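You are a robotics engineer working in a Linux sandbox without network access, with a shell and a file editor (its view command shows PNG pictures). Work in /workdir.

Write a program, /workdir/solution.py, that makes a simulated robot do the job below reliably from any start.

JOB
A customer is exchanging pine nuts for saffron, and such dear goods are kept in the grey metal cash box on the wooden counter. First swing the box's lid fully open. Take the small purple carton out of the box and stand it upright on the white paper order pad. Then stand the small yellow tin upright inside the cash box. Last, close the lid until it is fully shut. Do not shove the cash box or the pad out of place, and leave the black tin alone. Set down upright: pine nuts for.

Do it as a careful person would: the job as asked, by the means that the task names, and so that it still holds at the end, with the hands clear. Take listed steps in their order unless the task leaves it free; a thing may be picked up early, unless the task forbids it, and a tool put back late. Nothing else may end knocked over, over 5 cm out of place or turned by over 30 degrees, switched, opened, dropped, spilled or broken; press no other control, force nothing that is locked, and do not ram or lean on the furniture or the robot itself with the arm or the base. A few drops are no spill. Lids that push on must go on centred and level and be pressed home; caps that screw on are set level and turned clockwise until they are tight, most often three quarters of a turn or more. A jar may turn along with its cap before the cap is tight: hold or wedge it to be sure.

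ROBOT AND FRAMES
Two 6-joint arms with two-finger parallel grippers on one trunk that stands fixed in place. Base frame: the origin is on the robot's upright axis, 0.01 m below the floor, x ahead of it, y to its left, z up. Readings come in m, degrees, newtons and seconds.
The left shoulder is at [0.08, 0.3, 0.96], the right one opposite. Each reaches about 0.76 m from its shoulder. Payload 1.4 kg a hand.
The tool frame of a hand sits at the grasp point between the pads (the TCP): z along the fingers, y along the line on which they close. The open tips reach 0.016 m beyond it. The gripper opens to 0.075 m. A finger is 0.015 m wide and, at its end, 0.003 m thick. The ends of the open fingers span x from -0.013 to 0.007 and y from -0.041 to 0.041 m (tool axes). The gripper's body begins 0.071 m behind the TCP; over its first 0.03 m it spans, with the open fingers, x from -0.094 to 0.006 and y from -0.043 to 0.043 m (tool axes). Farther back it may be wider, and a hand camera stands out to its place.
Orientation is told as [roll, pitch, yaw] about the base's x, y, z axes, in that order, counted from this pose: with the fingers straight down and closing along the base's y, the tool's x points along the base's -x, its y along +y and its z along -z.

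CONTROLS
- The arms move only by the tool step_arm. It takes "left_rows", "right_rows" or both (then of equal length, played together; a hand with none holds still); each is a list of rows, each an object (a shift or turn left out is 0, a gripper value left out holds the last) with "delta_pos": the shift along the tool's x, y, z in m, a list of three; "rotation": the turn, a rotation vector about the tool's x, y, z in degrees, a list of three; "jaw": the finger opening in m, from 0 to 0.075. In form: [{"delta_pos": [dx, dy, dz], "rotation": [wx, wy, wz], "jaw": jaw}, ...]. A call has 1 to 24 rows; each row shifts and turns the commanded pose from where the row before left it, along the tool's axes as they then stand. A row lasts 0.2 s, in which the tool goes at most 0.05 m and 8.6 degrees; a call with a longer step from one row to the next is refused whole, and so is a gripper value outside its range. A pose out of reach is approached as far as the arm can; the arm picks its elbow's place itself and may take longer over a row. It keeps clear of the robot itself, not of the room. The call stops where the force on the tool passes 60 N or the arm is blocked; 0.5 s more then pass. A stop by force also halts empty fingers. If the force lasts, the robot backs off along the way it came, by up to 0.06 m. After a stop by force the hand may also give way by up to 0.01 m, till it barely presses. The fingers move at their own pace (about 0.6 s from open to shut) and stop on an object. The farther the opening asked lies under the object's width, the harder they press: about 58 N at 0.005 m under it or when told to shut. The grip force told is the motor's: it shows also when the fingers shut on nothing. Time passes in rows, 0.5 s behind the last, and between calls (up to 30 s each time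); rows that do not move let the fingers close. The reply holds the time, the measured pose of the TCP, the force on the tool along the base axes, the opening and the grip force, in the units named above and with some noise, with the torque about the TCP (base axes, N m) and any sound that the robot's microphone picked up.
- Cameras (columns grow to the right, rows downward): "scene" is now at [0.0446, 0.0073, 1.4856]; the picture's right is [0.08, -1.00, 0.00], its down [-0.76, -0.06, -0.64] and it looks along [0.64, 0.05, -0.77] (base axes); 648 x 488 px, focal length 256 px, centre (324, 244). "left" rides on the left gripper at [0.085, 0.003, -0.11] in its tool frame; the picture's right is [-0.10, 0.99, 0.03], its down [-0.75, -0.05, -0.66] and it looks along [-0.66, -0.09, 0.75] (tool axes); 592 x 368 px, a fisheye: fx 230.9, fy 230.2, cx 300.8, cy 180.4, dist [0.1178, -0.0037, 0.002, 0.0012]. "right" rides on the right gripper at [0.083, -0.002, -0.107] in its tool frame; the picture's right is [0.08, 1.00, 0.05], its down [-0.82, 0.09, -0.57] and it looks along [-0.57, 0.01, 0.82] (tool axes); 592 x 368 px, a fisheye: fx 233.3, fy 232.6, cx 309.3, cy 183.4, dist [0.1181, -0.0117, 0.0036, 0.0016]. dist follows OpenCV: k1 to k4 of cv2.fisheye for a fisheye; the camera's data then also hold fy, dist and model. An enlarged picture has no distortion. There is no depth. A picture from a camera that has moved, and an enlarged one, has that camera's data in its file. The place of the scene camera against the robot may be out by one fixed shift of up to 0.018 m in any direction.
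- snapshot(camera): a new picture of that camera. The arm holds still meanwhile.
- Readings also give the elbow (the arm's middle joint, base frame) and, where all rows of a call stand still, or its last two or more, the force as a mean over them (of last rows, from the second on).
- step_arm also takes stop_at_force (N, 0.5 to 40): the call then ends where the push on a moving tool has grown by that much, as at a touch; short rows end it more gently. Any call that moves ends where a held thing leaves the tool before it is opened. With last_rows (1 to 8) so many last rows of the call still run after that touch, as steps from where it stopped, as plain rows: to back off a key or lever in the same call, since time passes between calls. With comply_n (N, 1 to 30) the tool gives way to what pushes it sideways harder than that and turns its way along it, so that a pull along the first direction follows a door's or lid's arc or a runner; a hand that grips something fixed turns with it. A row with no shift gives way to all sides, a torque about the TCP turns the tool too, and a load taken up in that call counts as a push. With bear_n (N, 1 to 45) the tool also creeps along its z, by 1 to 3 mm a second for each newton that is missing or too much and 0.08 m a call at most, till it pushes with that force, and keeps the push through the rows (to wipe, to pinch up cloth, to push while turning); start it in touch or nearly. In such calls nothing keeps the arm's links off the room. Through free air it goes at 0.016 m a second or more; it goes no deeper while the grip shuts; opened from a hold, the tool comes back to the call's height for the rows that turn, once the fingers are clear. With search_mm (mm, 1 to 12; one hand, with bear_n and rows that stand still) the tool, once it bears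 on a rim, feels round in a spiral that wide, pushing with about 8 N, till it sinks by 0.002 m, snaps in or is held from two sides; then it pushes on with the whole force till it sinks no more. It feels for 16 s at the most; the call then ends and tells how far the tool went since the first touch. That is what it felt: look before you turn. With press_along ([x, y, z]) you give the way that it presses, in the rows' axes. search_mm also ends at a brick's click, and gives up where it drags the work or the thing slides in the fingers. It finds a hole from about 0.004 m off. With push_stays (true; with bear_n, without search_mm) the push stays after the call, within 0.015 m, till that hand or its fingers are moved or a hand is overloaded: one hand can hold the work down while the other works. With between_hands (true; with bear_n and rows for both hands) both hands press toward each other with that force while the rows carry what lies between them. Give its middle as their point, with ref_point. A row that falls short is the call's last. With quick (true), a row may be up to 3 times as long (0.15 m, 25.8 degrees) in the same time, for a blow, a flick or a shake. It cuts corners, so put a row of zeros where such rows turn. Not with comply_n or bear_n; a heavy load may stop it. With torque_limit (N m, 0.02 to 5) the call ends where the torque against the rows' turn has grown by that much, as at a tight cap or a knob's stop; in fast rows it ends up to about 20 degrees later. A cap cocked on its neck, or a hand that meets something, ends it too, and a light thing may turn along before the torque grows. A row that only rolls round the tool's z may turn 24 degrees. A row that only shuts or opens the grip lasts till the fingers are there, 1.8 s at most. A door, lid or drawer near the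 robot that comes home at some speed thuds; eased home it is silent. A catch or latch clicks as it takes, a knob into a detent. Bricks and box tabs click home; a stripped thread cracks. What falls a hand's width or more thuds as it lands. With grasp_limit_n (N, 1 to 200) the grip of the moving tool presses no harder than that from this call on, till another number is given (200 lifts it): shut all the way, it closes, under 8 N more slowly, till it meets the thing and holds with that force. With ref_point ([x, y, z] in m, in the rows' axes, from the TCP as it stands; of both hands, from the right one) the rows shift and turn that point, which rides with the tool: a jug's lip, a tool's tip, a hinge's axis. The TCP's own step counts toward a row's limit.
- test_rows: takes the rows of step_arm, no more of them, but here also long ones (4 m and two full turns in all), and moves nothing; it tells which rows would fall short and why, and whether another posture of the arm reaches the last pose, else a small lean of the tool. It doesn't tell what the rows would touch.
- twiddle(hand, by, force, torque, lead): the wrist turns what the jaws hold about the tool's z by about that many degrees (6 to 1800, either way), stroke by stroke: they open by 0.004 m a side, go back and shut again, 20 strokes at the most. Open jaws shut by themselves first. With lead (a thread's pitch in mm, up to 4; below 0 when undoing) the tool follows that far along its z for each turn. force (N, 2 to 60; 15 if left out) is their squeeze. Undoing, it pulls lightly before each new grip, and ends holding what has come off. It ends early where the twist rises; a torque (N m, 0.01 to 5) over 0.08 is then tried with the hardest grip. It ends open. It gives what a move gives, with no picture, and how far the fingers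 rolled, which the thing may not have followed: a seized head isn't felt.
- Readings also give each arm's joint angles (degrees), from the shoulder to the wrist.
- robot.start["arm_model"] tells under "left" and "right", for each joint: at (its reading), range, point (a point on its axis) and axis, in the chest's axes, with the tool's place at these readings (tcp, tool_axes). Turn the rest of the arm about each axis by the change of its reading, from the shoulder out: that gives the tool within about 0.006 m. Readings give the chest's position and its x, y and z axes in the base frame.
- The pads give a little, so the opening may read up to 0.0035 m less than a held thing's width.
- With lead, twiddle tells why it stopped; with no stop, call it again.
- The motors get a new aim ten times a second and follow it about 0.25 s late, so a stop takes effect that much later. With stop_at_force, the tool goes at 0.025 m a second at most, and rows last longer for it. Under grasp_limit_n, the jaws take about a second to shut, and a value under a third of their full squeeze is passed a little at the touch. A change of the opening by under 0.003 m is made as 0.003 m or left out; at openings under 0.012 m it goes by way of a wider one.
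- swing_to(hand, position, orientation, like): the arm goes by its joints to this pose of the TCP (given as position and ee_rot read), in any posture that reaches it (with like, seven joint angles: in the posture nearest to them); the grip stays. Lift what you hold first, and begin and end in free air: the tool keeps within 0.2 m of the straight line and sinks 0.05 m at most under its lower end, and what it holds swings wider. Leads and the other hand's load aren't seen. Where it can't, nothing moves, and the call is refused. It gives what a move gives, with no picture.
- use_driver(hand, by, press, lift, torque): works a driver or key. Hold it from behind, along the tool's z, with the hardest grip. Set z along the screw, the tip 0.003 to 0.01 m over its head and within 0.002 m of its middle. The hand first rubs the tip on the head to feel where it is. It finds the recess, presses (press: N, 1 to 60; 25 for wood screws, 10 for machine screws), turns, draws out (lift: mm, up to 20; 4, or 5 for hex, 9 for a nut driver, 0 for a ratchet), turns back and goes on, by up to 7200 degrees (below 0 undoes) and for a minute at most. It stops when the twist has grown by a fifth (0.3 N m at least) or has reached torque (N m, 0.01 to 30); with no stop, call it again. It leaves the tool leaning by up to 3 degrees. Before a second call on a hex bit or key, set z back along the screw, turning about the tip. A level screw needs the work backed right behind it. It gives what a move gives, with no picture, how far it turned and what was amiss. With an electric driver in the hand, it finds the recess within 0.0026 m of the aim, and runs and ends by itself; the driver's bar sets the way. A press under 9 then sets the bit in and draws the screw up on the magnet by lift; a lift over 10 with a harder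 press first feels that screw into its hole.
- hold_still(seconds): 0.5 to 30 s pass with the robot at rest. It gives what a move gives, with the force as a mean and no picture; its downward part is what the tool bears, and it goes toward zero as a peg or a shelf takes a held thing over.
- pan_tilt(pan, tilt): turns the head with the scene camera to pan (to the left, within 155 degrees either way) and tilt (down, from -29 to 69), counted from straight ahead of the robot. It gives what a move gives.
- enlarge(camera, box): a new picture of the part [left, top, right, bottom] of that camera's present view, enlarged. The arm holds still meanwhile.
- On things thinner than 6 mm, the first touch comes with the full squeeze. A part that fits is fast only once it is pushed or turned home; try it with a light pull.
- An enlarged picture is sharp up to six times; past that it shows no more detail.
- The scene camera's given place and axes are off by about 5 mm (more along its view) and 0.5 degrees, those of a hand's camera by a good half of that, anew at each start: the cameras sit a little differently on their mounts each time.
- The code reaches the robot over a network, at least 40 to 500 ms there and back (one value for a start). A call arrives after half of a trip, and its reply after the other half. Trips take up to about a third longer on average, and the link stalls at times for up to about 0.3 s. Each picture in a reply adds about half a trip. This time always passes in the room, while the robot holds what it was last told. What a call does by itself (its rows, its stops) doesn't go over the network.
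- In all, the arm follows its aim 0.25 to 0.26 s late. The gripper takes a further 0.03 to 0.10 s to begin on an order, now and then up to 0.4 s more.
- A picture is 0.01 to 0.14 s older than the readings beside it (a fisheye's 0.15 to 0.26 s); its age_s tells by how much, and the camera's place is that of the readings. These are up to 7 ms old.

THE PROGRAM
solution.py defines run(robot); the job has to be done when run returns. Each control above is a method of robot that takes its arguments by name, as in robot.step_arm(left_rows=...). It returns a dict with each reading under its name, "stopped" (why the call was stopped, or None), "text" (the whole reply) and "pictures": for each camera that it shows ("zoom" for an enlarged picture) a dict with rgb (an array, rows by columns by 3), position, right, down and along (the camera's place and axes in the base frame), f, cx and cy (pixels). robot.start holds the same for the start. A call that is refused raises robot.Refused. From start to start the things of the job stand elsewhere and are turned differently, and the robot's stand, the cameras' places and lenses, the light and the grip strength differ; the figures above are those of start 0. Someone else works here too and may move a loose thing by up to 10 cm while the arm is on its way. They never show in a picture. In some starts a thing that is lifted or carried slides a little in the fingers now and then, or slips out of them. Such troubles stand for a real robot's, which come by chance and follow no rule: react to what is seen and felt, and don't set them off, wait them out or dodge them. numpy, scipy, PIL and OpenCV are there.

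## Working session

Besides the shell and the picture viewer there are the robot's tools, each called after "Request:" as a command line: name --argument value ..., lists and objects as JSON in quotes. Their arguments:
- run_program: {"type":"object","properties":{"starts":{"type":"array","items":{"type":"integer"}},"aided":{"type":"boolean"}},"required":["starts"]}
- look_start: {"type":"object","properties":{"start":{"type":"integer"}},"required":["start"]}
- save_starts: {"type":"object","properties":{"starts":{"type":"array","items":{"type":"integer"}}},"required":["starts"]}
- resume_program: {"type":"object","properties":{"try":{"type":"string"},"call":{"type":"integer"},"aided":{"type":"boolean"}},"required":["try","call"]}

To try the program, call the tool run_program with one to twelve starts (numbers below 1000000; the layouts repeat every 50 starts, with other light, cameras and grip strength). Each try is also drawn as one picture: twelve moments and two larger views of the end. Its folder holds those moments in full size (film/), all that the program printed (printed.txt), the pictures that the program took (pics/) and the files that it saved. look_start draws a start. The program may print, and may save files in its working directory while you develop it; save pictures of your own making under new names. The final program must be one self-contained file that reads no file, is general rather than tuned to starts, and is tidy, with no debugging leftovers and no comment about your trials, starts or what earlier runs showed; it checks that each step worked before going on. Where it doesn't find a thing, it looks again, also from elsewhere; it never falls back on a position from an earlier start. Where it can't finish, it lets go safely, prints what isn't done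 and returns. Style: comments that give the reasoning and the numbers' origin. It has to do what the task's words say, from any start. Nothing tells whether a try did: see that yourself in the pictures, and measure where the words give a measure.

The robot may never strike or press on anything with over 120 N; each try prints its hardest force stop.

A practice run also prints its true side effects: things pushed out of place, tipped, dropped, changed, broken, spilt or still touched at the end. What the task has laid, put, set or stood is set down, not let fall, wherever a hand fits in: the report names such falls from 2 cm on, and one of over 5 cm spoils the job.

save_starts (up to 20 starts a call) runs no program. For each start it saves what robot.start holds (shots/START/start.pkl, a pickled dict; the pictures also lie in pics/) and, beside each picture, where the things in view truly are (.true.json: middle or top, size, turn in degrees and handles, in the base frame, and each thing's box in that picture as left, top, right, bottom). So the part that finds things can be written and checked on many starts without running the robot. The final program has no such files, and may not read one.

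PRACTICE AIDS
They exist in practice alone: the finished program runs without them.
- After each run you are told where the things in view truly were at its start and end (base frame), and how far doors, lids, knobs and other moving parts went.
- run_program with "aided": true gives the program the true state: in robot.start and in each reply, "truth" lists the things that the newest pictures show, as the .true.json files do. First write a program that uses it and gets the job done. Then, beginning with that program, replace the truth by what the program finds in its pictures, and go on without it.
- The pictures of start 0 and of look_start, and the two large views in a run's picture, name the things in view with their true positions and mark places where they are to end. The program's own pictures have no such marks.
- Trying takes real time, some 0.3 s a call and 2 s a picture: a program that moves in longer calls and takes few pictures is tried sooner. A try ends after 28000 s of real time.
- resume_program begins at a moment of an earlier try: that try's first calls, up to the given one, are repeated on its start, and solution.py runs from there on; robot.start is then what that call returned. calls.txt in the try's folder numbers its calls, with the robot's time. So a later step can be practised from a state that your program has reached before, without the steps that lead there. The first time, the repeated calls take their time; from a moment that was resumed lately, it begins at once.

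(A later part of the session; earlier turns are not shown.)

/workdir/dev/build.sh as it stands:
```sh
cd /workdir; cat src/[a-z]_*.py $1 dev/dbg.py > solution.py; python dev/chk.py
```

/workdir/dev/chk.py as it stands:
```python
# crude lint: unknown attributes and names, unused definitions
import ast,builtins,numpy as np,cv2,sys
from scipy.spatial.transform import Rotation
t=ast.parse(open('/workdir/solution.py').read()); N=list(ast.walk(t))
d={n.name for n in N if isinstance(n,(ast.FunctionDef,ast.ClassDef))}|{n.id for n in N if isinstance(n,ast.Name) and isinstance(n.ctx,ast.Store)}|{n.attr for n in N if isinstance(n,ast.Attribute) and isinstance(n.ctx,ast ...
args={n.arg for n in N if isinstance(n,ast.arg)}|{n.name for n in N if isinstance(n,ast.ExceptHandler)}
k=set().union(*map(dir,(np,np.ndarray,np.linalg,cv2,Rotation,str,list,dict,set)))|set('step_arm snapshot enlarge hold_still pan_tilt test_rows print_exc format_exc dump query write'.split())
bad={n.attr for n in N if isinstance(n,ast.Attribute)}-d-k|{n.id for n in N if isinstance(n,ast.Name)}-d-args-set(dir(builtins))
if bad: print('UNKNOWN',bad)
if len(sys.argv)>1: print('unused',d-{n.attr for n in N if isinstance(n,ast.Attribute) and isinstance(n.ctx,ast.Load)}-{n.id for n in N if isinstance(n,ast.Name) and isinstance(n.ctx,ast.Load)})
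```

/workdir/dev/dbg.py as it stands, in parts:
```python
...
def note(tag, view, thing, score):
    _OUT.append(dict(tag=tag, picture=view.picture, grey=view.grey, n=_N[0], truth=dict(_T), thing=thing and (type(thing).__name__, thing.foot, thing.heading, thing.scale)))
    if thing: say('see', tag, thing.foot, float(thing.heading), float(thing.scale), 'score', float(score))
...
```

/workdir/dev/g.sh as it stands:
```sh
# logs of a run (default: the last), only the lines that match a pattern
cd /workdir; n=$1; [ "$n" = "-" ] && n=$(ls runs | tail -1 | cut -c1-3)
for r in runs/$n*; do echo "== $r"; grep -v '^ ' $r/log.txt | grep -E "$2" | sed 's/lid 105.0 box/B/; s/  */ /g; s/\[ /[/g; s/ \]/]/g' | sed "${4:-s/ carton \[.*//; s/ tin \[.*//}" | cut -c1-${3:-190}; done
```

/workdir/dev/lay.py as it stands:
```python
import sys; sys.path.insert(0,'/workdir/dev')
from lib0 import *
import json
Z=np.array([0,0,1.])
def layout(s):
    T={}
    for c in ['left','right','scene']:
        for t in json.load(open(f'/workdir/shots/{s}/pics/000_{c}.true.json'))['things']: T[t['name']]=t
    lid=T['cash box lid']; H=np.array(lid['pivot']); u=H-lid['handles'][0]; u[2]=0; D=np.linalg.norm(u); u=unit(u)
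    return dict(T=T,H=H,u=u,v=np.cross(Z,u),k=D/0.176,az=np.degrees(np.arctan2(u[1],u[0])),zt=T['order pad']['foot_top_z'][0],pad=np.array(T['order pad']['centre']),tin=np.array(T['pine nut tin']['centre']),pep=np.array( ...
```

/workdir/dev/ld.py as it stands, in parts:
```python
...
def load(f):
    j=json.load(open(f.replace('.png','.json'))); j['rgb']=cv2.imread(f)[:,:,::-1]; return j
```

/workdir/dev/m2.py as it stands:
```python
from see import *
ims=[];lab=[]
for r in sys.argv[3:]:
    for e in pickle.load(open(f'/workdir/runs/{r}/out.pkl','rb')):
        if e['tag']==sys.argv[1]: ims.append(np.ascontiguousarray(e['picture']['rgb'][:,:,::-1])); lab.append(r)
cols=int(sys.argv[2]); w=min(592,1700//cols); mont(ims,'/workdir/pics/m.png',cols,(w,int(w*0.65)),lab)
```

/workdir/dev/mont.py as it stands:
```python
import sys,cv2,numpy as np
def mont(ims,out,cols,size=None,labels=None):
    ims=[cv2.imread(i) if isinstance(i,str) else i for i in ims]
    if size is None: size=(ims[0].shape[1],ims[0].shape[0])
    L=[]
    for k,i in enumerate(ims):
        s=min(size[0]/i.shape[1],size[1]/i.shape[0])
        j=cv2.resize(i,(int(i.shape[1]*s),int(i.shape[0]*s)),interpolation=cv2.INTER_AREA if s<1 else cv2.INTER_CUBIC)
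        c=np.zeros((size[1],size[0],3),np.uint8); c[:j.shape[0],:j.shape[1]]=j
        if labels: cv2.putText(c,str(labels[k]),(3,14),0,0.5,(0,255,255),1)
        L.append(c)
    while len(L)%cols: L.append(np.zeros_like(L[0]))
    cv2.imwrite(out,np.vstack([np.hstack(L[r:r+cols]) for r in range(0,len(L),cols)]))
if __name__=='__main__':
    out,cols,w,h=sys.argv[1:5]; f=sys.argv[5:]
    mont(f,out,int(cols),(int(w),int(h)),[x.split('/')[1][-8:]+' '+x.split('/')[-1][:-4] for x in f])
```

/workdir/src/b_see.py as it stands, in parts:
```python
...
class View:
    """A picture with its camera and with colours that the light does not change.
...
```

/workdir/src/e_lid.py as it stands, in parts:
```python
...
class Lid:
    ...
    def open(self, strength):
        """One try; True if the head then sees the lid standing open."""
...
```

```bash
cd /workdir; sh dev/g.sh - 'lip|A at|corner|L [0-9]|TEXT|!!' 260; cd dev; python m2.py L 2 057_start62 057_start64 057_start65 057_start79
```

```text
== runs/057_start62
#75 at lip [-2.6 -0.2 3.4] || lid -0.0 box 6,-1 y0 t0
#76 lip 0.0082 [-2.4 -1.2 1.4] [38.1 24.6 133.4 -59.4 -20.6 93.] || lid 0.1 box 6,-1 y0 t0
#77 A at [-0.9 -1.1 -2.4] || lid 0.1 box 6,-1 y0 t0
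#78 corner 0.0275 [-0.4 4.8 -6.1] || lid 0.1 box 8,-3 y0 t0
#82 TEXT ["left joints allow a turn about the tool's z of: [90.0, -140.0]", "right joints allow a turn about the tool's z of: [20.0, -210.0]"] || lid 0.2 box 8,-3 y0 t0
#82 L 4 [-0. -1. 0.] 27.2 [-0. 1. 3.] 7.8 || lid 0.2 box 8,-3 y0 t0
#83 TEXT ["left joints allow a turn about the tool's z of: [90.0, -140.0]", "right joints allow a turn about the tool's z of: [20.0, -210.0]"] || lid 0.2 box 8,-3 y0 t0
#84 L 6 [-1. 0. -1.] 25.2 [0. 0. 4.] 7.8 || lid 0.2 box 8,-3 y0 t0
#85 TEXT ["left joints allow a turn about the tool's z of: [90.0, -140.0]", "right joints allow a turn about the tool's z of: [20.0, -210.0]"] || lid 0.4 box 8,-3 y0 t1
#85 L 8 [-2. 1. -2.] 24.8 [0. 1. 6.] 7.8 || lid 0.4 box 8,-3 y0 t1
#86 !! stopped in row 2 (left hand): the held thing left the tool; the commanded pose is now the measured one [] || lid 5.4 box 7,-2 y-1 t0
#86 TEXT ["left joints allow a turn about the tool's z of: [90.0, -140.0]", "right joints allow a turn about the tool's z of: [20.0, -210.0]", 'stopped in row 2 (left hand): the held thing left the tool; the commanded pose is now the measured one'] || lid 5.4 
#86 L 9 [1. 5. -6.] 19.7 [1. 1. 15.] 7.1 || lid 5.4 box 7,-2 y-1 t0
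== runs/057_start64
#82 at lip [-1.976 0.78 1.877] || lid -0.0 box 3,0 y0 t0
#83 lip 0.009 [-1.576 0.48 0.977] [28.4 19.9 142.2 -64.2 0.9 89.9] || lid 0.0 box 3,0 y0 t0
#84 A at [1.7 -0.3 -2.5] || lid 0.0 box 3,0 y0 t0
#85 corner 0.0579 [2.4 1.4 -3.5] || lid 0.0 box 3,0 y0 t0
#89 TEXT ["left joints allow a turn about the tool's z of: [110.0, -130.0]", "right joints allow a turn about the tool's z of: [20.0, -210.0]"] || lid 0.0 box 3,0 y0 t0
#89 L 4 [-0. -1. -0.] 57.6 [-3. 4. 2.] 8.7 || lid 0.0 box 3,0 y0 t0
#90 TEXT ["left joints allow a turn about the tool's z of: [110.0, -130.0]", "right joints allow a turn about the tool's z of: [20.0, -210.0]"] || lid 0.1 box 3,0 y0 t0
#91 L 6 [-5. 3. -6.] 42.6 [-3. 3. 3.] 8.7 || lid 0.1 box 3,0 y0 t0
#92 TEXT ["left joints allow a turn about the tool's z of: [110.0, -130.0]", "right joints allow a turn about the tool's z of: [20.0, -210.0]"] || lid 0.1 box 3,0 y0 t0
#92 L 8 [-10. 7. -13.] 26.7 [-3. 3. 4.] 8.7 || lid 0.1 box 3,0 y0 t0
#93 TEXT ["left joints allow a turn about the tool's z of: [110.0, -130.0]", "right joints allow a turn about the tool's z of: [20.0, -210.0]"] || lid 0.1 box 3,0 y0 t0
#93 L 9 [-11. 7. -14.] 26.7 [-3. 4. 5.] 8.7 || lid 0.1 box 3,0 y0 t0
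#94 TEXT ["left joints allow a turn about the tool's z of: [110.0, -130.0]", "right joints allow a turn about the tool's z of: [20.0, -210.0]"] || lid 0.1 box 3,0 y0 t0
#94 L 10 [-11. 7. -14.] 26.7 [-3. 4. 5.] 8.7 || lid 0.1 box 3,0 y0 t0
#95 TEXT ["left joints allow a turn about the tool's z of: [110.0, -130.0]", "right joints allow a turn about the tool's z of: [20.0, -210.0]"] || lid 0.1 box 3,0 y0 t0
#95 L 11 [-11. 6. -14.] 26.7 [-3. 5. 6.] 8.7 || lid 0.1 box 3,0 y0 t0
#96 TEXT ["left joints allow a turn about the tool's z of: [110.0, -130.0]", "right joints allow a turn about the tool's z of: [20.0, -210.0]"] || lid 0.1 box 3,0 y0 t0
#96 L 12 [-11. 6. -14.] 26.7 [-3. 5. 6.] 8.7 || lid 0.1 box 3,0 y0 t0
#97 TEXT ["left joints allow a turn about the tool's z of: [110.0, -130.0]", "right joints allow a turn about the tool's z of: [20.0, -210.0]"] || lid 0.1 box 3,0 y0 t0
#97 L 13 [-12. 6. -15.] 26.7 [-3. 5. 7.] 8.7 || lid 0.1 box 3,0 y0 t0
#98 TEXT ["left joints allow a turn about the tool's z of: [110.0, -130.0]", "right joints allow a turn about the tool's z of: [10.0, -210.0]"] || lid 0.1 box 3,0 y0 t0
#98 L 14 [-12. 6. -15.] 26.7 [-4. 5. 7.] 8.7 || lid 0.1 box 3,0 y0 t0
#99 TEXT ["left joints allow a turn about the tool's z of: [110.0, -130.0]", "right joints allow a turn about the tool's z of: [10.0, -210.0]"] || lid 0.1 box 3,0 y0 t0
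#99 L 15 [-12. 5. -15.] 26.7 [-4. 5. 8.] 8.7 || lid 0.1 box 3,0 y0 t0
#100 TEXT ["left joints allow a turn about the tool's z of: [110.0, -130.0]", "right joints allow a turn about the tool's z of: [10.0, -210.0]"] || lid 0.1 box 2,0 y0 t0
#100 L 16 [-12. 5. -16.] 26.7 [-4. 6. 9.] 8.7 || lid 0.1 box 2,0 y0 t0
#101 TEXT ["left joints allow a turn about the tool's z of: [110.0, -130.0]", "right joints allow a turn about the tool's z of: [10.0, -200.0]"] || lid 0.1 box 2,0 y0 t0
#101 L 17 [-13. 5. -18.] 26.4 [-4. 6. 9.] 8.7 || lid 0.1 box 2,0 y0 t0
#102 TEXT ["left joints allow a turn about the tool's z of: [110.0, -130.0]", "right joints allow a turn about the tool's z of: [10.0, -200.0]"] || lid 0.1 box 2,0 y0 t0
#102 L 18 [-13. 5. -20.] 26.4 [-5. 7. 10.] 8.7 || lid 0.1 box 2,0 y0 t0
#103 !! stopped in row 2 (left hand): the held thing left the tool; the commanded pose is now the measured one [] || lid 0.0 box -1,1 y-3 t0
#103 TEXT ["left joints allow a turn about the tool's z of: [110.0, -130.0]", "right joints allow a turn about the tool's z of: [20.0, -210.0]", 'stopped in row 2 (left hand): the held thing left the tool; the commanded pose is now the measured one'] || lid 0.
#103 L 19 [-13. 14. -31.] 17.4 [-5. 7. 1.] 8.7 || lid 0.0 box -1,1 y-3 t0
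#104 TEXT ["left joints allow a turn about the tool's z of: [110.0, -130.0]", "right joints allow a turn about the tool's z of: [20.0, -210.0]"] || lid 0.0 box -1,1 y-3 t0
#104 L 20 [-13. 14. -31.] 17.1 [-6. 8. 2.] 8.7 || lid 0.0 box -1,1 y-3 t0
#105 TEXT ["left joints allow a turn about the tool's z of: [110.0, -130.0]", "right joints allow a turn about the tool's z of: [20.0, -210.0]"] || lid 0.0 box -1,1 y-3 t0
#105 L 22 [-14. 14. -32.] 16.8 [-6. 8. 2.] 8.7 || lid 0.0 box -1,1 y-3 t0
#106 TEXT ["left joints allow a turn about the tool's z of: [110.0, -130.0]", "right joints allow a turn about the tool's z of: [10.0, -210.0]"] || lid 0.0 box -1,1 y-3 t0
#106 L 24 [-14. 14. -33.] 16.8 [-6. 10. 2.] 8.7 || lid 0.0 box -1,1 y-3 t0
== runs/057_start65
#97 at lip [-1.9 -1. 6.9] || lid -0.0 box 5,0 y0 t0
#98 lip 0.0084 [-1.839 0.268 -0.193] [58. 28.9 122.5 -51.8 -33.6 95.4] || lid 0.0 box 5,1 y0 t1
#99 A at [-3.2 0.2 -6.6] || lid 0.0 box 5,0 y0 t1
#100 corner 0.0521 [3.6 6.9 -6.5] || lid 0.0 box 5,0 y0 t1
#104 TEXT ["left joints allow a turn about the tool's z of: [80.0, -160.0]", "right joints allow a turn about the tool's z of: [10.0, -210.0]"] || lid 0.1 box 5,0 y0 t0
#104 L 4 [-1. -0. -1.] 48.7 [-4. 2. 2.] 8.4 || lid 0.1 box 5,0 y0 t0
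#105 TEXT ["left joints allow a turn about the tool's z of: [80.0, -160.0]", "right joints allow a turn about the tool's z of: [10.0, -210.0]"] || lid 0.1 box 5,0 y0 t0
#106 L 6 [-5. 3. -5.] 37.8 [-3. 2. 3.] 8.4 || lid 0.1 box 5,0 y0 t0
#107 TEXT ["left joints allow a turn about the tool's z of: [80.0, -160.0]", "right joints allow a turn about the tool's z of: [10.0, -210.0]"] || lid 0.1 box 5,0 y0 t0
#107 L 8 [-8. 7. -10.] 26 [-3. 2. 4.] 8.1 || lid 0.1 box 5,0 y0 t0
#108 TEXT ["left joints allow a turn about the tool's z of: [80.0, -160.0]", "right joints allow a turn about the tool's z of: [10.0, -210.0]"] || lid 0.1 box 5,0 y0 t0
#108 L 9 [-9. 7. -12.] 24.8 [-3. 3. 4.] 8.1 || lid 0.1 box 5,0 y0 t0
#109 TEXT ["left joints allow a turn about the tool's z of: [80.0, -160.0]", "right joints allow a turn about the tool's z of: [10.0, -210.0]"] || lid 0.1 box 5,0 y0 t0
#109 L 10 [-9. 7. -12.] 24.5 [-4. 3. 5.] 8.1 || lid 0.1 box 5,0 y0 t0
#110 TEXT ["left joints allow a turn about the tool's z of: [80.0, -160.0]", "right joints allow a turn about the tool's z of: [10.0, -210.0]"] || lid 0.1 box 5,0 y0 t1
#110 L 11 [-10. 7. -12.] 24.5 [-4. 3. 6.] 8.1 || lid 0.1 box 5,0 y0 t1
#111 TEXT ["left joints allow a turn about the tool's z of: [80.0, -160.0]", "right joints allow a turn about the tool's z of: [10.0, -210.0]"] || lid 0.1 box 5,0 y0 t1
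#111 L 12 [-10. 6. -13.] 24.2 [-4. 4. 7.] 8.1 || lid 0.1 box 5,0 y0 t1
#112 TEXT ["left joints allow a turn about the tool's z of: [80.0, -160.0]", "right joints allow a turn about the tool's z of: [10.0, -210.0]"] || lid 0.1 box 5,0 y0 t1
#112 L 13 [-10. 6. -13.] 24.2 [-5. 4. 8.] 8.1 || lid 0.1 box 5,0 y0 t1
#113 TEXT ["left joints allow a turn about the tool's z of: [80.0, -160.0]", "right joints allow a turn about the tool's z of: [10.0, -210.0]"] || lid 0.1 box 5,1 y0 t2
#113 L 14 [-10. 6. -13.] 24.2 [-5. 5. 9.] 7.7 || lid 0.1 box 5,1 y0 t2
#114 TEXT ["left joints allow a turn about the tool's z of: [90.0, -160.0]", "right joints allow a turn about the tool's z of: [10.0, -210.0]"] || lid 0.1 box 5,1 y0 t2
#114 L 15 [-11. 6. -14.] 24.2 [-5. 5. 10.] 7.7 || lid 0.1 box 5,1 y0 t2
#115 TEXT ["left joints allow a turn about the tool's z of: [90.0, -160.0]", "right joints allow a turn about the tool's z of: [10.0, -210.0]"] || lid 0.1 box 5,1 y0 t2
#115 L 16 [-12. 6. -14.] 23.9 [-5. 6. 11.] 7.7 || lid 0.1 box 5,1 y0 t2
#116 !! stopped in row 2 (right hand): the arm was blocked; the commanded pose is now the measured one [] || lid -0.0 box 3,-1 y-1 t0
#116 TEXT ["left joints allow a turn about the tool's z of: [80.0, -160.0]", "right joints allow a turn about the tool's z of: [10.0, -220.0]", 'stops so far: 1', 'stopped in row 2 (right hand): the arm was blocked; the commanded pose is now the measured one']
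#116 L 17 [-9. 9. -11.] 22.9 [-4. 2. -0.] 8.1 || lid -0.0 box 3,-1 y-1 t0
#117 TEXT ["left joints allow a turn about the tool's z of: [80.0, -160.0]", "right joints allow a turn about the tool's z of: [10.0, -220.0]", 'stops so far: 1'] || lid 0.0 box 3,-1 y-1 t0
#117 L 18 [-9. 10. -11.] 22.6 [-4. 2. 0.] 8.1 || lid 0.0 box 3,-1 y-1 t0
#118 TEXT ["left joints allow a turn about the tool's z of: [80.0, -160.0]", "right joints allow a turn about the tool's z of: [10.0, -220.0]", 'stops so far: 1'] || lid 0.0 box 3,-1 y-1 t0
#118 L 19 [-9. 9. -11.] 22.3 [-4. 3. 1.] 8.1 || lid 0.0 box 3,-1 y-1 t0
#119 TEXT ["left joints allow a turn about the tool's z of: [80.0, -160.0]", "right joints allow a turn about the tool's z of: [10.0, -220.0]", 'stops so far: 1'] || lid 0.0 box 3,-1 y-1 t0
#119 L 20 [-9. 9. -12.] 22.3 [-4. 3. 1.] 8.1 || lid 0.0 box 3,-1 y-1 t0
#120 TEXT ["left joints allow a turn about the tool's z of: [80.0, -160.0]", "right joints allow a turn about the tool's z of: [10.0, -220.0]", 'stops so far: 1'] || lid 0.0 box 4,2 y-2 t0
#120 L 22 [-8. 12. -12.] 22 [-3. 7. 2.] 8.1 || lid 0.0 box 4,2 y-2 t0
#121 TEXT ["left joints allow a turn about the tool's z of: [90.0, -160.0]", "right joints allow a turn about the tool's z of: [10.0, -210.0]", 'stops so far: 1'] || lid 0.0 box 5,4 y-2 t2
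#121 L 24 [-7. 14. -13.] 21.1 [-3. 11. 5.] 7.7 || lid 0.0 box 5,4 y-2 t2
== runs/057_start79
#70 at lip [-0.1 1.6 28.] || lid -0.0 box 4,1 y-1 t0
#71 lip 0 [-0.2 1.3 10.8] [35.3 43.9 96.6 -42.5 -2.4 90.3] || lid -0.0 box 4,1 y-1 t0
#72 A at [0.3 -1.6 -3.3] || lid -0.0 box 4,1 y-1 t0
#73 corner 0.043 [1.2 1.3 -3.7] || lid -0.0 box 3,0 y0 t0
#77 !! stopped in row 11 (left hand): the held thing left the tool; the commanded pose is now the measured one [] || lid -0.0 box 8,-11 y1 t0
#77 TEXT ["left joints allow a turn about the tool's z of: [90.0, -140.0]", "right joints allow a turn about the tool's z of: [20.0, -210.0]", 'stopped in row 11 (left hand): the held thing left the tool; the commanded pose is now the measured one'] || lid -0.
#77 L 4 [-4. -7. -4.] 24.2 [-30. 34. 33.] 0 || lid -0.0 box 8,-11 y1 t0
```

View /workdir/pics/m.png

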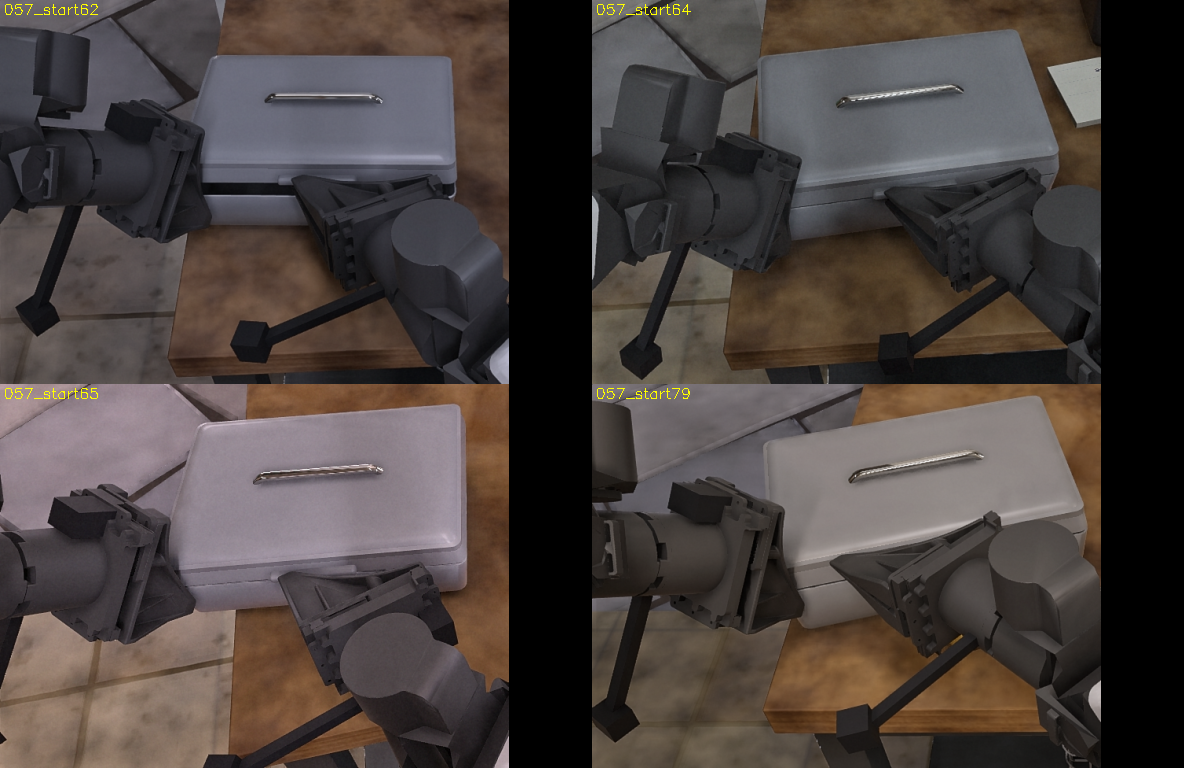

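```bash
cd /workdir/dev; python m2.py A 2 057_start62 057_start64 057_start65 057_start79
```

```text
(no output)
```

View /workdir/pics/m.png

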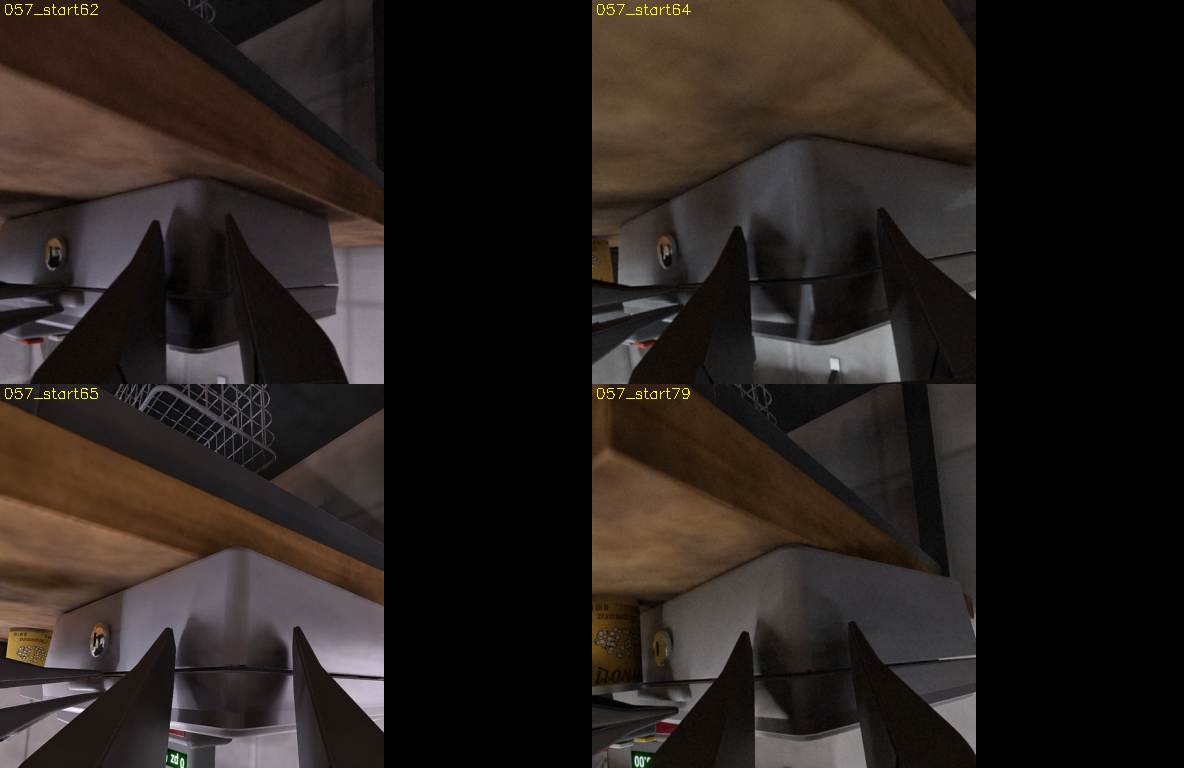

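```bash
cd /workdir; for r in runs/05[3-6]*; do echo "== $r"; grep -E '^#[0-9]+ (L|P|D|lip) ' $r/log.txt | sed -E 's/^#[0-9]+ (L|P|D|lip) ([0-9.]+).*\|\| lid ([-0-9.]+) box .* t([0-9.]+).*/\1\2:\3,t\4/' | tr '\n' ' '; echo; done; grep -h FLICK runs/052*/log.txt | sed 's/  */ /g' | cut -c1-100; python - <<'EOF'
import pickle
o=pickle.load(open('runs/057_start64/out.pkl','rb'))
t=o[-1]['truth']; print(t['cash box lid']); print(t['cash box'])
EOF
```

```text
== runs/053_start57
lip0.0076:0.0,t0 P2.25:0.0,t0 P4.5:0.0,t0 P6.75:0.0,t0 P9:0.0,t0 L3:0.1,t0 L5:0.1,t0 L6:0.1,t1 L7:0.1,t2 L8:0.1,t2 L9:0.1,t3 L10:0.1,t3 L11:0.1,t4 L12:0.1,t4 L13:0.1,t4 L14:0.1,t5 
== runs/053_start64
lip0.0084:0.0,t0 P2.25:0.0,t0 P4.5:0.0,t0 P6.75:0.0,t0 P9:-0.0,t0 L3:0.0,t0 L5:0.0,t0 L6:0.0,t0 L7:0.0,t0 L8:0.0,t0 L9:0.1,t0 L10:0.1,t0 
== runs/054_start57
lip0.0076:0.0,t0 P2.5:0.0,t0 P5:0.0,t0 P7.5:0.0,t0 P10:0.0,t0 D1:0.0,t0 D2:0.0,t0 D3:0.0,t0 D4:0.0,t0 L3:0.0,t0 L5:0.0,t0 L6:0.1,t1 L7:0.0,t2 L8:0.1,t2 L9:0.1,t3 L10:0.1,t3 L11:0.1,t3 L12:0.1,t3 L13:0.1,t6 
== runs/054_start64
lip0.0084:0.0,t0 P2.5:-0.0,t0 P5:-0.0,t0 P7.5:-0.0,t0 P10:-0.0,t0 D1:0.0,t0 D2:0.0,t0 D3:-0.0,t0 L3:0.0,t0 L5:0.0,t0 L6:0.0,t0 L7:0.0,t0 L8:0.0,t0 L9:0.0,t0 L10:0.0,t0 
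== runs/055_start57
lip0.0075:0.0,t0 P2.5:0.0,t0 P5:0.0,t0 P7.5:0.0,t0 P10:0.0,t0 D1:0.0,t0 D2:0.0,t0 D3:0.1,t0 D4:0.1,t0 D5:0.1,t0 D6:0.1,t0 D7:0.1,t0 D8:0.0,t0 D9:0.0,t0 D10:0.0,t0 D11:0.0,t0 L3:0.0,t0 L5:0.1,t0 L6:0.1,t0 L7:0.1,t0 L8:0.1,t0 L9:0.1,t0 L10:0.1,t0 L11:0.1,t0 L12:0.2,t0 L13:0.2,t0 L14:0.2,t0 L15:0.2,t1 L16:0.2,t2 
== runs/055_start64
lip0.0084:0.0,t0 P2.5:-0.0,t0 P5:-0.0,t0 P7.5:-0.0,t0 P10:0.0,t0 D1:0.0,t0 D2:0.0,t0 D3:0.0,t0 D4:0.0,t0 D5:0.0,t0 D6:0.0,t0 D7:0.0,t0 D8:0.0,t0 D9:0.0,t0 D10:0.0,t0 L3:0.0,t0 L5:0.0,t0 L6:0.0,t0 L7:0.0,t0 L8:0.0,t0 L9:0.0,t0 L10:0.1,t0 L11:0.1,t0 L12:0.1,t0 L13:0.1,t0 L14:0.1,t0 L15:0.1,t0 L16:0.1,t0 
== runs/056_start57
lip0.008:0.0,t0 P2.667:0.0,t0 P5.333:0.0,t0 P8:0.0,t0 P10.67:0.0,t0 P13.33:0.0,t0 P16:0.0,t0 D11.2:0.0,t0 L4:0.1,t0 L6:0.1,t0 L8:0.1,t0 L9:0.1,t0 L10:0.1,t0 L11:0.1,t0 L12:0.1,t0 L13:0.1,t0 L14:0.1,t0 L15:0.1,t0 L16:0.1,t0 L17:0.1,t0 L18:0.1,t0 L19:0.1,t0 L20:0.1,t0 L22:0.1,t0 L24:0.1,t0 
== runs/056_start62
lip0.0078:0.0,t0 P2.667:0.0,t0 P5.333:0.1,t0 P8:0.0,t0 P10.67:0.0,t0 P13.33:0.0,t0 P16:0.0,t0 D11.2:0.1,t0 L4:0.1,t0 L6:0.1,t0 L8:0.1,t0 L9:0.2,t0 L10:0.2,t0 L11:0.2,t0 L12:0.4,t0 L13:5.0,t0 
== runs/056_start7
lip0.0082:0.1,t0 P2.667:0.1,t0 P5.333:0.1,t0 P8:0.1,t0 P10.67:0.1,t0 P13.33:0.1,t0 P16:0.1,t0 D11.2:0.0,t0 L4:0.1,t0 L6:0.1,t0 L8:0.1,t0 L9:0.1,t0 L10:0.1,t0 L11:0.1,t0 L12:0.1,t0 L13:0.1,t0 L14:0.1,t0 L15:0.1,t0 L16:0.1,t0 L17:0.1,t0 L18:0.1,t0 L19:0.1,t0 L20:0.1,t0 L22:0.1,t0 L24:0.1,t0 
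#57 FLICK 0.125 10 [ -6.6 0.9 -28.1] || lid 0.0 box 12,-2 y1 t30 carton [0.579, 0.053, 0.949] t32 y8
#118 FLICK 0.137 11 [-5.6 -0.6 0. ] || lid 38.5 box 7,-7 y4 t0 carton [0.577, 0.052, 0.944] t0 y86
#69 FLICK 0.125 10 [-4.3 1.6 2.3] || lid 27.1 box 4,0 y1 t9 carton [0.493, 0.122, 0.943] t9 y92
#63 FLICK 0.125 10 [ -5.7 0.3 -26.9] || lid 0.0 box 7,0 y-1 t29 carton [0.643, 0.033, 0.931] t29 y94
#130 FLICK 0.137 11 [-1. -0. 9.2] || lid -0.0 box 0,3 y-2 t0 carton [0.635, 0.035, 0.926] t0 y93
#201 FLICK 0.148 12 [-0.9 -1.7 2.2] || lid -0.0 box -11,5 y-5 t0 carton [0.62, 0.035, 0.926] t0 y90
#279 FLICK 0.148 12 [-1.9 -0.8 12. ] || lid -0.0 box -20,5 y-4 t0 carton [0.61, 0.035, 0.926] t0 y91
#357 FLICK 0.148 12 [-1.9 0.2 10.8] || lid -0.0 box -16,4 y-3 t0 carton [0.617, 0.035, 0.926] t0 y92
#435 FLICK 0.148 12 [-5.4 -3. 6. ] || lid 37.7 box -9,1 y-1 t0 carton [0.622, 0.034, 0.926] t0 y94
#63 FLICK 0.125 10 [-10.3 2.6 -20.7] || lid 27.8 box 12,5 y-3 t0 carton [0.532, 0.049, 0.938] t0 y97
#56 FLICK 0.125 10 [-6. 1. -3.3] || lid -0.0 box 9,0 y0 t0 carton [0.56, -0.008, 0.941] t1 y78
#121 FLICK 0.137 11 [-1.5 -3.8 8.5] || lid -0.0 box 18,-3 y0 t0 carton [0.567, -0.011, 0.94] t0 y81
#185 FLICK 0.148 12 [-2. -2.8 -3.4] || lid -0.0 box 28,-5 y0 t0 carton [0.575, -0.014, 0.94] t0 y85
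#254 FLICK 0.148 12 [-3.6 -3.7 3.7] || lid -0.0 box 37,-6 y0 t0 carton [0.585, -0.015, 0.94] t0 y84
#54 FLICK 0.125 10 [-3.6 -0.4 12.4] || lid -0.0 box 0,1 y-1 t0 carton [0.527, 0.049, 0.931] t0 y80
#115 FLICK 0.137 11 [-5.7 -2.9 12. ] || lid -0.0 box 2,2 y-1 t0 carton [0.523, 0.051, 0.931] t0 y79
#178 FLICK 0.148 12 [-2.6 -1.9 7.8] || lid -0.0 box 13,-1 y-1 t0 carton [0.533, 0.048, 0.931] t0 y80
#241 FLICK 0.148 12 [-7.1 -0.6 12. ] || lid -0.0 box 20,-2 y0 t0 carton [0.539, 0.047, 0.931] t0 y81
#306 FLICK 0.148 12 [-3.4 -1. -9.1] || lid -0.0 box 34,-5 y2 t0 carton [0.555, 0.042, 0.931] t0 y82
#367 FLICK 0.148 12 [-6.9 -0.2 2.4] || lid -0.0 box 43,-6 y1 t0 carton [0.564, 0.042, 0.931] t0 y81
#59 FLICK 0.125 10 [-5.3 -1.5 -9.2] || lid 31.4 box 7,-2 y2 t0 carton [0.61, 0.177, 0.937] t0 y85
#52 FLICK 0.125 10 [-4.6 -0.2 -7.8] || lid 33.8 box 7,-3 y1 t0 carton [0.552, -0.018, 0.936] t0 y83
#57 FLICK 0.125 10 [-11.9 -0.2 -51.8] || lid 0.0 box 18,2 y1 t18 carton [0.636, 0.018, 0.936] t23 y9
#128 FLICK 0.137 11 [ -9.6 1.5 -36.4] || lid 0.0 box 16,1 y0 t25 carton [0.633, 0.018, 0.936] t30 y9
#190 FLICK 0.148 12 [ -9.9 1.9 -27.4] || lid 0.0 box 14,2 y0 t30 carton [0.629, 0.018, 0.936] t35 y9
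#254 FLICK 0.148 12 [-0.7 0.5 7.2] || lid -0.0 box 31,4 y1 t0 carton [0.647, 0.021, 0.931] t0 y96
#322 FLICK 0.148 12 [-1.719 0.835 0.467] || lid -0.0 box 47,6 y2 t0 carton [0.662, 0.023, 0.931] t0 
#60 FLICK 0.125 10 [ -7.3 0.8 -26.8] || lid 0.0 box 6,1 y1 t29 carton [0.555, 0.189, 0.939] t32 y90
#131 FLICK 0.137 11 [-5.1 -1.3 2. ] || lid -0.0 box -19,0 y1 t0 carton [0.511, 0.178, 0.934] t0 y70
#198 FLICK 0.148 12 [-0.8 -3.5 -1.8] || lid -0.0 box -34,-2 y2 t0 carton [0.507, 0.17, 0.934] t0 y91
#265 FLICK 0.148 12 [-4.8 1.6 5.1] || lid -0.0 box -32,-2 y3 t0 carton [0.511, 0.17, 0.934] t0 y92
#333 FLICK 0.148 12 [-5.6 2.7 4.4] || lid -0.0 box -33,-3 y3 t0 carton [0.512, 0.17, 0.934] t0 y91
#401 FLICK 0.148 12 [-4.6 2.9 4.5] || lid -0.0 box -35,-2 y3 t0 carton [0.508, 0.17, 0.934] t0 y92
#469 FLICK 0.148 12 [-6.6 2.9 5.5] || lid -0.0 box -34,-2 y3 t0 carton [0.508, 0.17, 0.934] t0 y92
#54 FLICK 0.125 10 [-3.4 -3.7 7.9] || lid -0.0 box 2,0 y0 t0 carton [0.535, -0.014, 0.938] t0 y83
#116 FLICK 0.137 11 [-6.1 -2.9 -2.6] || lid 38.1 box 2,-1 y0 t0
#96 FLICK 0.125 10 [ -8.3 -1.1 -40.2] || lid 0.0 box 6,2 y0 t26 carton [0.727, 0.147, 0.939] t31 y98
#147 FLICK 0.137 11 [ -6.7 -1.1 -44.7] || lid 0.0 box 12,3 y0 t25 carton [0.731, 0.147, 0.939] t25 y
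#198 FLICK 0.148 12 [ 1.3 -2.2 -4.2] || lid -0.0 box 22,1 y1 t0 carton [0.744, 0.147, 0.934] t0 y99
#256 FLICK 0.148 12 [ 0.6 -2.1 -4.1] || lid -0.0 box 34,3 y1 t0 carton [0.755, 0.148, 0.934] t0 y99
#311 FLICK 0.148 12 [ -6.2 -2. -54.1] || lid 0.0 box 51,6 y1 t21 carton [0.77, 0.151, 0.939] t21 y99
{'name': 'cash box lid', 'centre': [0.555, -0.035, 0.98], 'handles': [[0.465, -0.039, 0.963]], 'moves': 'turns', 'axis': [-0.04, 1.0, 0.0], 'pivot': [0.649, -0.031, 0.956], 'now': 0.0, 'shut_open': [0.0, 105.0]}
{'name': 'cash box', 'centre': [0.557, -0.035, 0.926], 'size': [0.267, 0.179, 0.057], 'yaw': -88.0, 'tilt': 0, 'foot_top_z': [0.898, 0.955]}
```

```bash
cd /workdir; for r in runs/056_start62 runs/055_start57; do grep -E '^#[0-9]+ (L|lip) ' $r/log.txt | sed 's/  */ /g; s/\[ /[/g' | cut -c1-170; done; ls runs/057_start64; tail -12 runs/057_start64/calls.txt | cut -c1-250
```

```text
#78 lip 0.0078 [-2.8 -0.2 2.3] [47.2 29.1 128. -57.8 -49.4 97.1] || lid 0.0 box 5,-1 y0 t0
#101 L 4 [-7. -4.7 -3.6] [-3.3 6.7 3.9] 0.0078 F [3.5 14.8 5.2] M [-0. 0.7 0.1] || lid 0.1 box 5,-1 y0 t0
#102 L 6 [-7. -4.7 -3.6] [-3.1 6.4 4.7] 0.0078 F [3.7 15.3 7.1] M [0. 0.9 0. ] || lid 0.1 box 5,-1 y0 t0
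#103 L 8 [-7. -4.7 -3.6] [-3. 6.1 5.5] 0.0075 F [3.9 15.5 9. ] M [0.1 1. 0. ] || lid 0.1 box 5,-1 y0 t0
#104 L 9 [-7. -4.7 -3.6] [-2.9 6. 5.9] 0.0075 F [3.9 15.7 9.6] M [0.2 0.9 -0. ] || lid 0.2 box 5,-1 y0 t0
#105 L 10 [-7. -4.7 -3.6] [-2.7 5.9 6.3] 0.0075 F [3.7 15.4 11. ] M [0.2 1.1 0. ] || lid 0.2 box 5,-1 y0 t0
#106 L 11 [-7. -4.7 -3.6] [-2.6 5.8 6.7] 0.0075 F [3.8 15.5 11.6] M [0.2 1. 0. ] || lid 0.2 box 5,-1 y0 t0
#107 L 12 [-7. -4.7 -3.6] [-2.4 5.8 7.5] 0.0075 F [3.7 15.6 12.6] M [0.3 1.1 -0. ] || lid 0.4 box 5,-1 y-1 t0 carton [0.55, -0.015, 0.936] t0 y81
#108 L 13 [-7. -4.7 -3.6] [-2.4 6.5 20.4] 0.0075 F [5.8 17.6 10.6] M [0.5 0.6 -0.3] || lid 5.0 box 4,-1 y-1 t0 carton [0.549, -0.015, 0.936] t0 y81
#107 lip 0.0075 [-3.2 -0.1 1.1] [46.1 29.7 127.1 -63. -36.3 92.2] || lid 0.0 box 4,1 y0 t0 carton [0.569, 0.03, 0.926] t0 y95
#135 L 3 [-10.2 -1.6 -13.6] [-3.5 6.7 2.4] 0.0076 || lid 0.0 box 4,1 y-1 t0
#136 L 5 [-10.2 -1.6 -13.6] [-3.4 6.8 3.5] 0.0076 || lid 0.1 box 4,1 y-1 t0
#137 L 6 [-10.2 -1.6 -13.6] [-3.3 6.8 4. ] 0.0076 || lid 0.1 box 4,1 y-1 t0
#138 L 7 [-10.2 -1.6 -13.6] [-3.1 6.6 4.7] 0.0076 || lid 0.1 box 4,1 y-1 t0
#139 L 8 [-10.2 -1.6 -13.6] [-3.2 6.9 5.1] 0.0076 || lid 0.1 box 4,1 y-1 t0
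#140 L 9 [-10.2 -1.6 -13.6] [-3.5 7. 6. ] 0.0075 || lid 0.1 box 4,2 y-1 t0
#141 L 10 [-10.2 -1.6 -13.6] [-3.5 7.1 6.5] 0.0075 || lid 0.1 box 4,2 y-1 t0
#142 L 11 [-10.2 -1.6 -13.6] [-3.3 7.2 7.4] 0.0075 || lid 0.1 box 4,2 y-1 t0
#143 L 12 [-10.2 -1.6 -13.6] [-3.2 7.1 7.7] 0.0075 || lid 0.2 box 4,2 y-1 t0
#144 L 13 [-10.2 -1.6 -13.6] [-3.2 7. 8.4] 0.0075 || lid 0.2 box 4,2 y-1 t0
#145 L 14 [-10.2 -1.6 -13.6] [-3.1 7.1 9.5] 0.0074 || lid 0.2 box 4,2 y-1 t0
#146 L 15 [-10.2 -1.6 -13.6] [-2.9 7.3 10.9] 0.0074 || lid 0.2 box 3,2 y-1 t1 carton [0.568, 0.031, 0.927] t1 y94
#147 L 16 [-10.2 -1.6 -13.6] [-3.1 8. 13.8] 0.0073 || lid 0.2 box 3,2 y-1 t2 carton [0.568, 0.031, 0.928] t2 y94
calls.txt
film
film.png
log.txt
out.pkl
pics
printed.txt
solution.py
96 88.2 s step_arm
97 89.2 s step_arm
98 90.2 s step_arm
99 91.3 s step_arm
100 92.2 s step_arm
101 93.3 s step_arm
102 94.3 s step_arm
103 96.0 s step_arm
104 97.0 s step_arm
105 98.1 s step_arm
106 99.1 s step_arm
107 99.2 s enlarge
```

```bash
cd /workdir; cat > dev/x_look.py <<'EOF'
def run(robot):
    note('A',View(robot.enlarge(camera='left',box=[200,90,360,190])['pictures']['zoom']),None,0)
    note('A',View(robot.snapshot(camera='right')['pictures']['right']),None,0)
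    print({k:v for k,v in robot.start.items() if k not in('pictures','truth','text','arm_model')})
EOF
sh dev/build.sh dev/x_look.py
```

```text
(no output)
```

Request:
resume_program --try "057_start64" --call 100 --aided true

```text
start 64: the program ran to its end; ended at 93 s after 2 calls; force stops 0; side effects: cash box is still touched; cash box lid is still touched; picture: runs/058_start64/film.png
truly, at the start (base frame, m): cash box lid middle [0.555, -0.036, 0.979], turned to -0.0 degrees (shut 0.0, open 105.0); saffron carton middle [0.536, -0.038, 0.931], turned 95.0 degrees; order pad middle [0.632, -0.275, 0.902], turned 98.0 degrees; pine nut tin middle [0.487, -0.267, 0.928], turned -156.0 degrees; pepper tin middle [0.393, -0.384, 0.928], turned 119.0 degrees; cash box middle [0.558, -0.036, 0.926], turned -85.0 degrees; cash register void key middle [0.616, -0.449, 1.066], slid to -0.0 (shut 0.0, open 0.004); cash register drawer release key middle [0.613, -0.501, 1.066], slid to -0.0 (shut 0.0, open 0.004)
truly, at the end (base frame, m): cash box lid middle [0.558, -0.036, 0.98], turned to 0.1 degrees (shut 0.0, open 105.0); saffron carton middle [0.539, -0.038, 0.931], turned 95.0 degrees; order pad middle [0.632, -0.275, 0.902], turned 98.0 degrees; pine nut tin middle [0.487, -0.267, 0.928], turned -156.0 degrees; cash box middle [0.56, -0.036, 0.927], turned -85.0 degrees; pepper tin middle [0.393, -0.384, 0.928], turned 119.0 degrees
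truly, parts that move: cash box lid turns from 0 (shut) to 105 (open) degrees: -0 at the start, -0 to 0.1 on the way, 0.1 at the end; cash register void key slides from 0 (shut) to 4 (open) mm: -0 at the start, -0 to -0 on the way, -0 at the end; cash register drawer release key slides from 0 (shut) to 4 (open) mm: -0 at the start, -0 to -0 on the way, -0 at the end; cash register bag key slides from 0 (shut) to 4 (open) mm: -0 at the start, -0 to -0 on the way, -0 at the end; cash register total key slides from 0 (shut) to 4 (open) mm: -0 at the start, -0 to -0 on the way, -0 at the end; cash register juice key slides from 0 (shut) to 4 (open) mm: -0 at the start, -0 to -0 on the way, -0 at the end; cash register chestnuts key slides from 0 (shut) to 4 (open) mm: -0 at the start, -0 to -0 on the way, -0 at the end; cash register drawer slides from 0 (shut) to 240 (open) mm: 0 at the start, 0 to 0 on the way, 0 at the end
{'stopped': None, 't': 92.2, 'left_position': [0.4574, 0.0803, 0.9343], 'left_ee_rot': [-0.9, -48.1, -39.5], 'left_ft_force': [-5.5, 13.0, 18.4], 'left_wrist_torque': [-0.33, -0.24, 0.02], 'left_width': 0.0267, 'left_finger_force': 14.1, 'left_joint angles': [25.8, 11.5, 0.0, 113.2, 8.2, 78.9, -9.3], 'left_elbow': [0.1262, 0.268, 1.2191], 'right_position': [0.4536, -0.0244, 0.9695], 'right_ee_rot': [82.9, 6.3, -59.7], 'right_ft_force': [2.7, -13.7, -13.7], 'right_wrist_torque': [0.01, -0.16, -0.4], 'right_width': 0.0087, 'right_finger_force': 52.4, 'right_joint angles': [29.1, 19.6, 0.0, 142.6, -65.1, 88.0, 96.1], 'right_elbow': [0.1552, -0.247, 1.209], "left joints allow a turn about the tool's z of": [110.0, -130.0], "right joints allow a turn about the tool's z of": [10.0, -210.0], 'chest position': [-0.0002, -0.0001, 0.9603], 'chest axes': [[1.0, 0.0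, 0.0001], [0.0, 1.0, 0.0], [-0.0001, 0.0, 1.0]], 'head pan, tilt': [-8.0, 50.0]}
```

```bash
cd /workdir/dev; python - <<'EOF'
from see import *
o=pickle.load(open('/workdir/runs/058_start64/out.pkl','rb'))
ims=[np.ascontiguousarray((255*(e['picture']['rgb'][::-1,::-1,::-1]/255.)**0.55).astype(np.uint8)) for e in o]
mont(ims,'/workdir/pics/m.png',2,(800,620),['A','B'])
EOF
```

```text
(no output)
```

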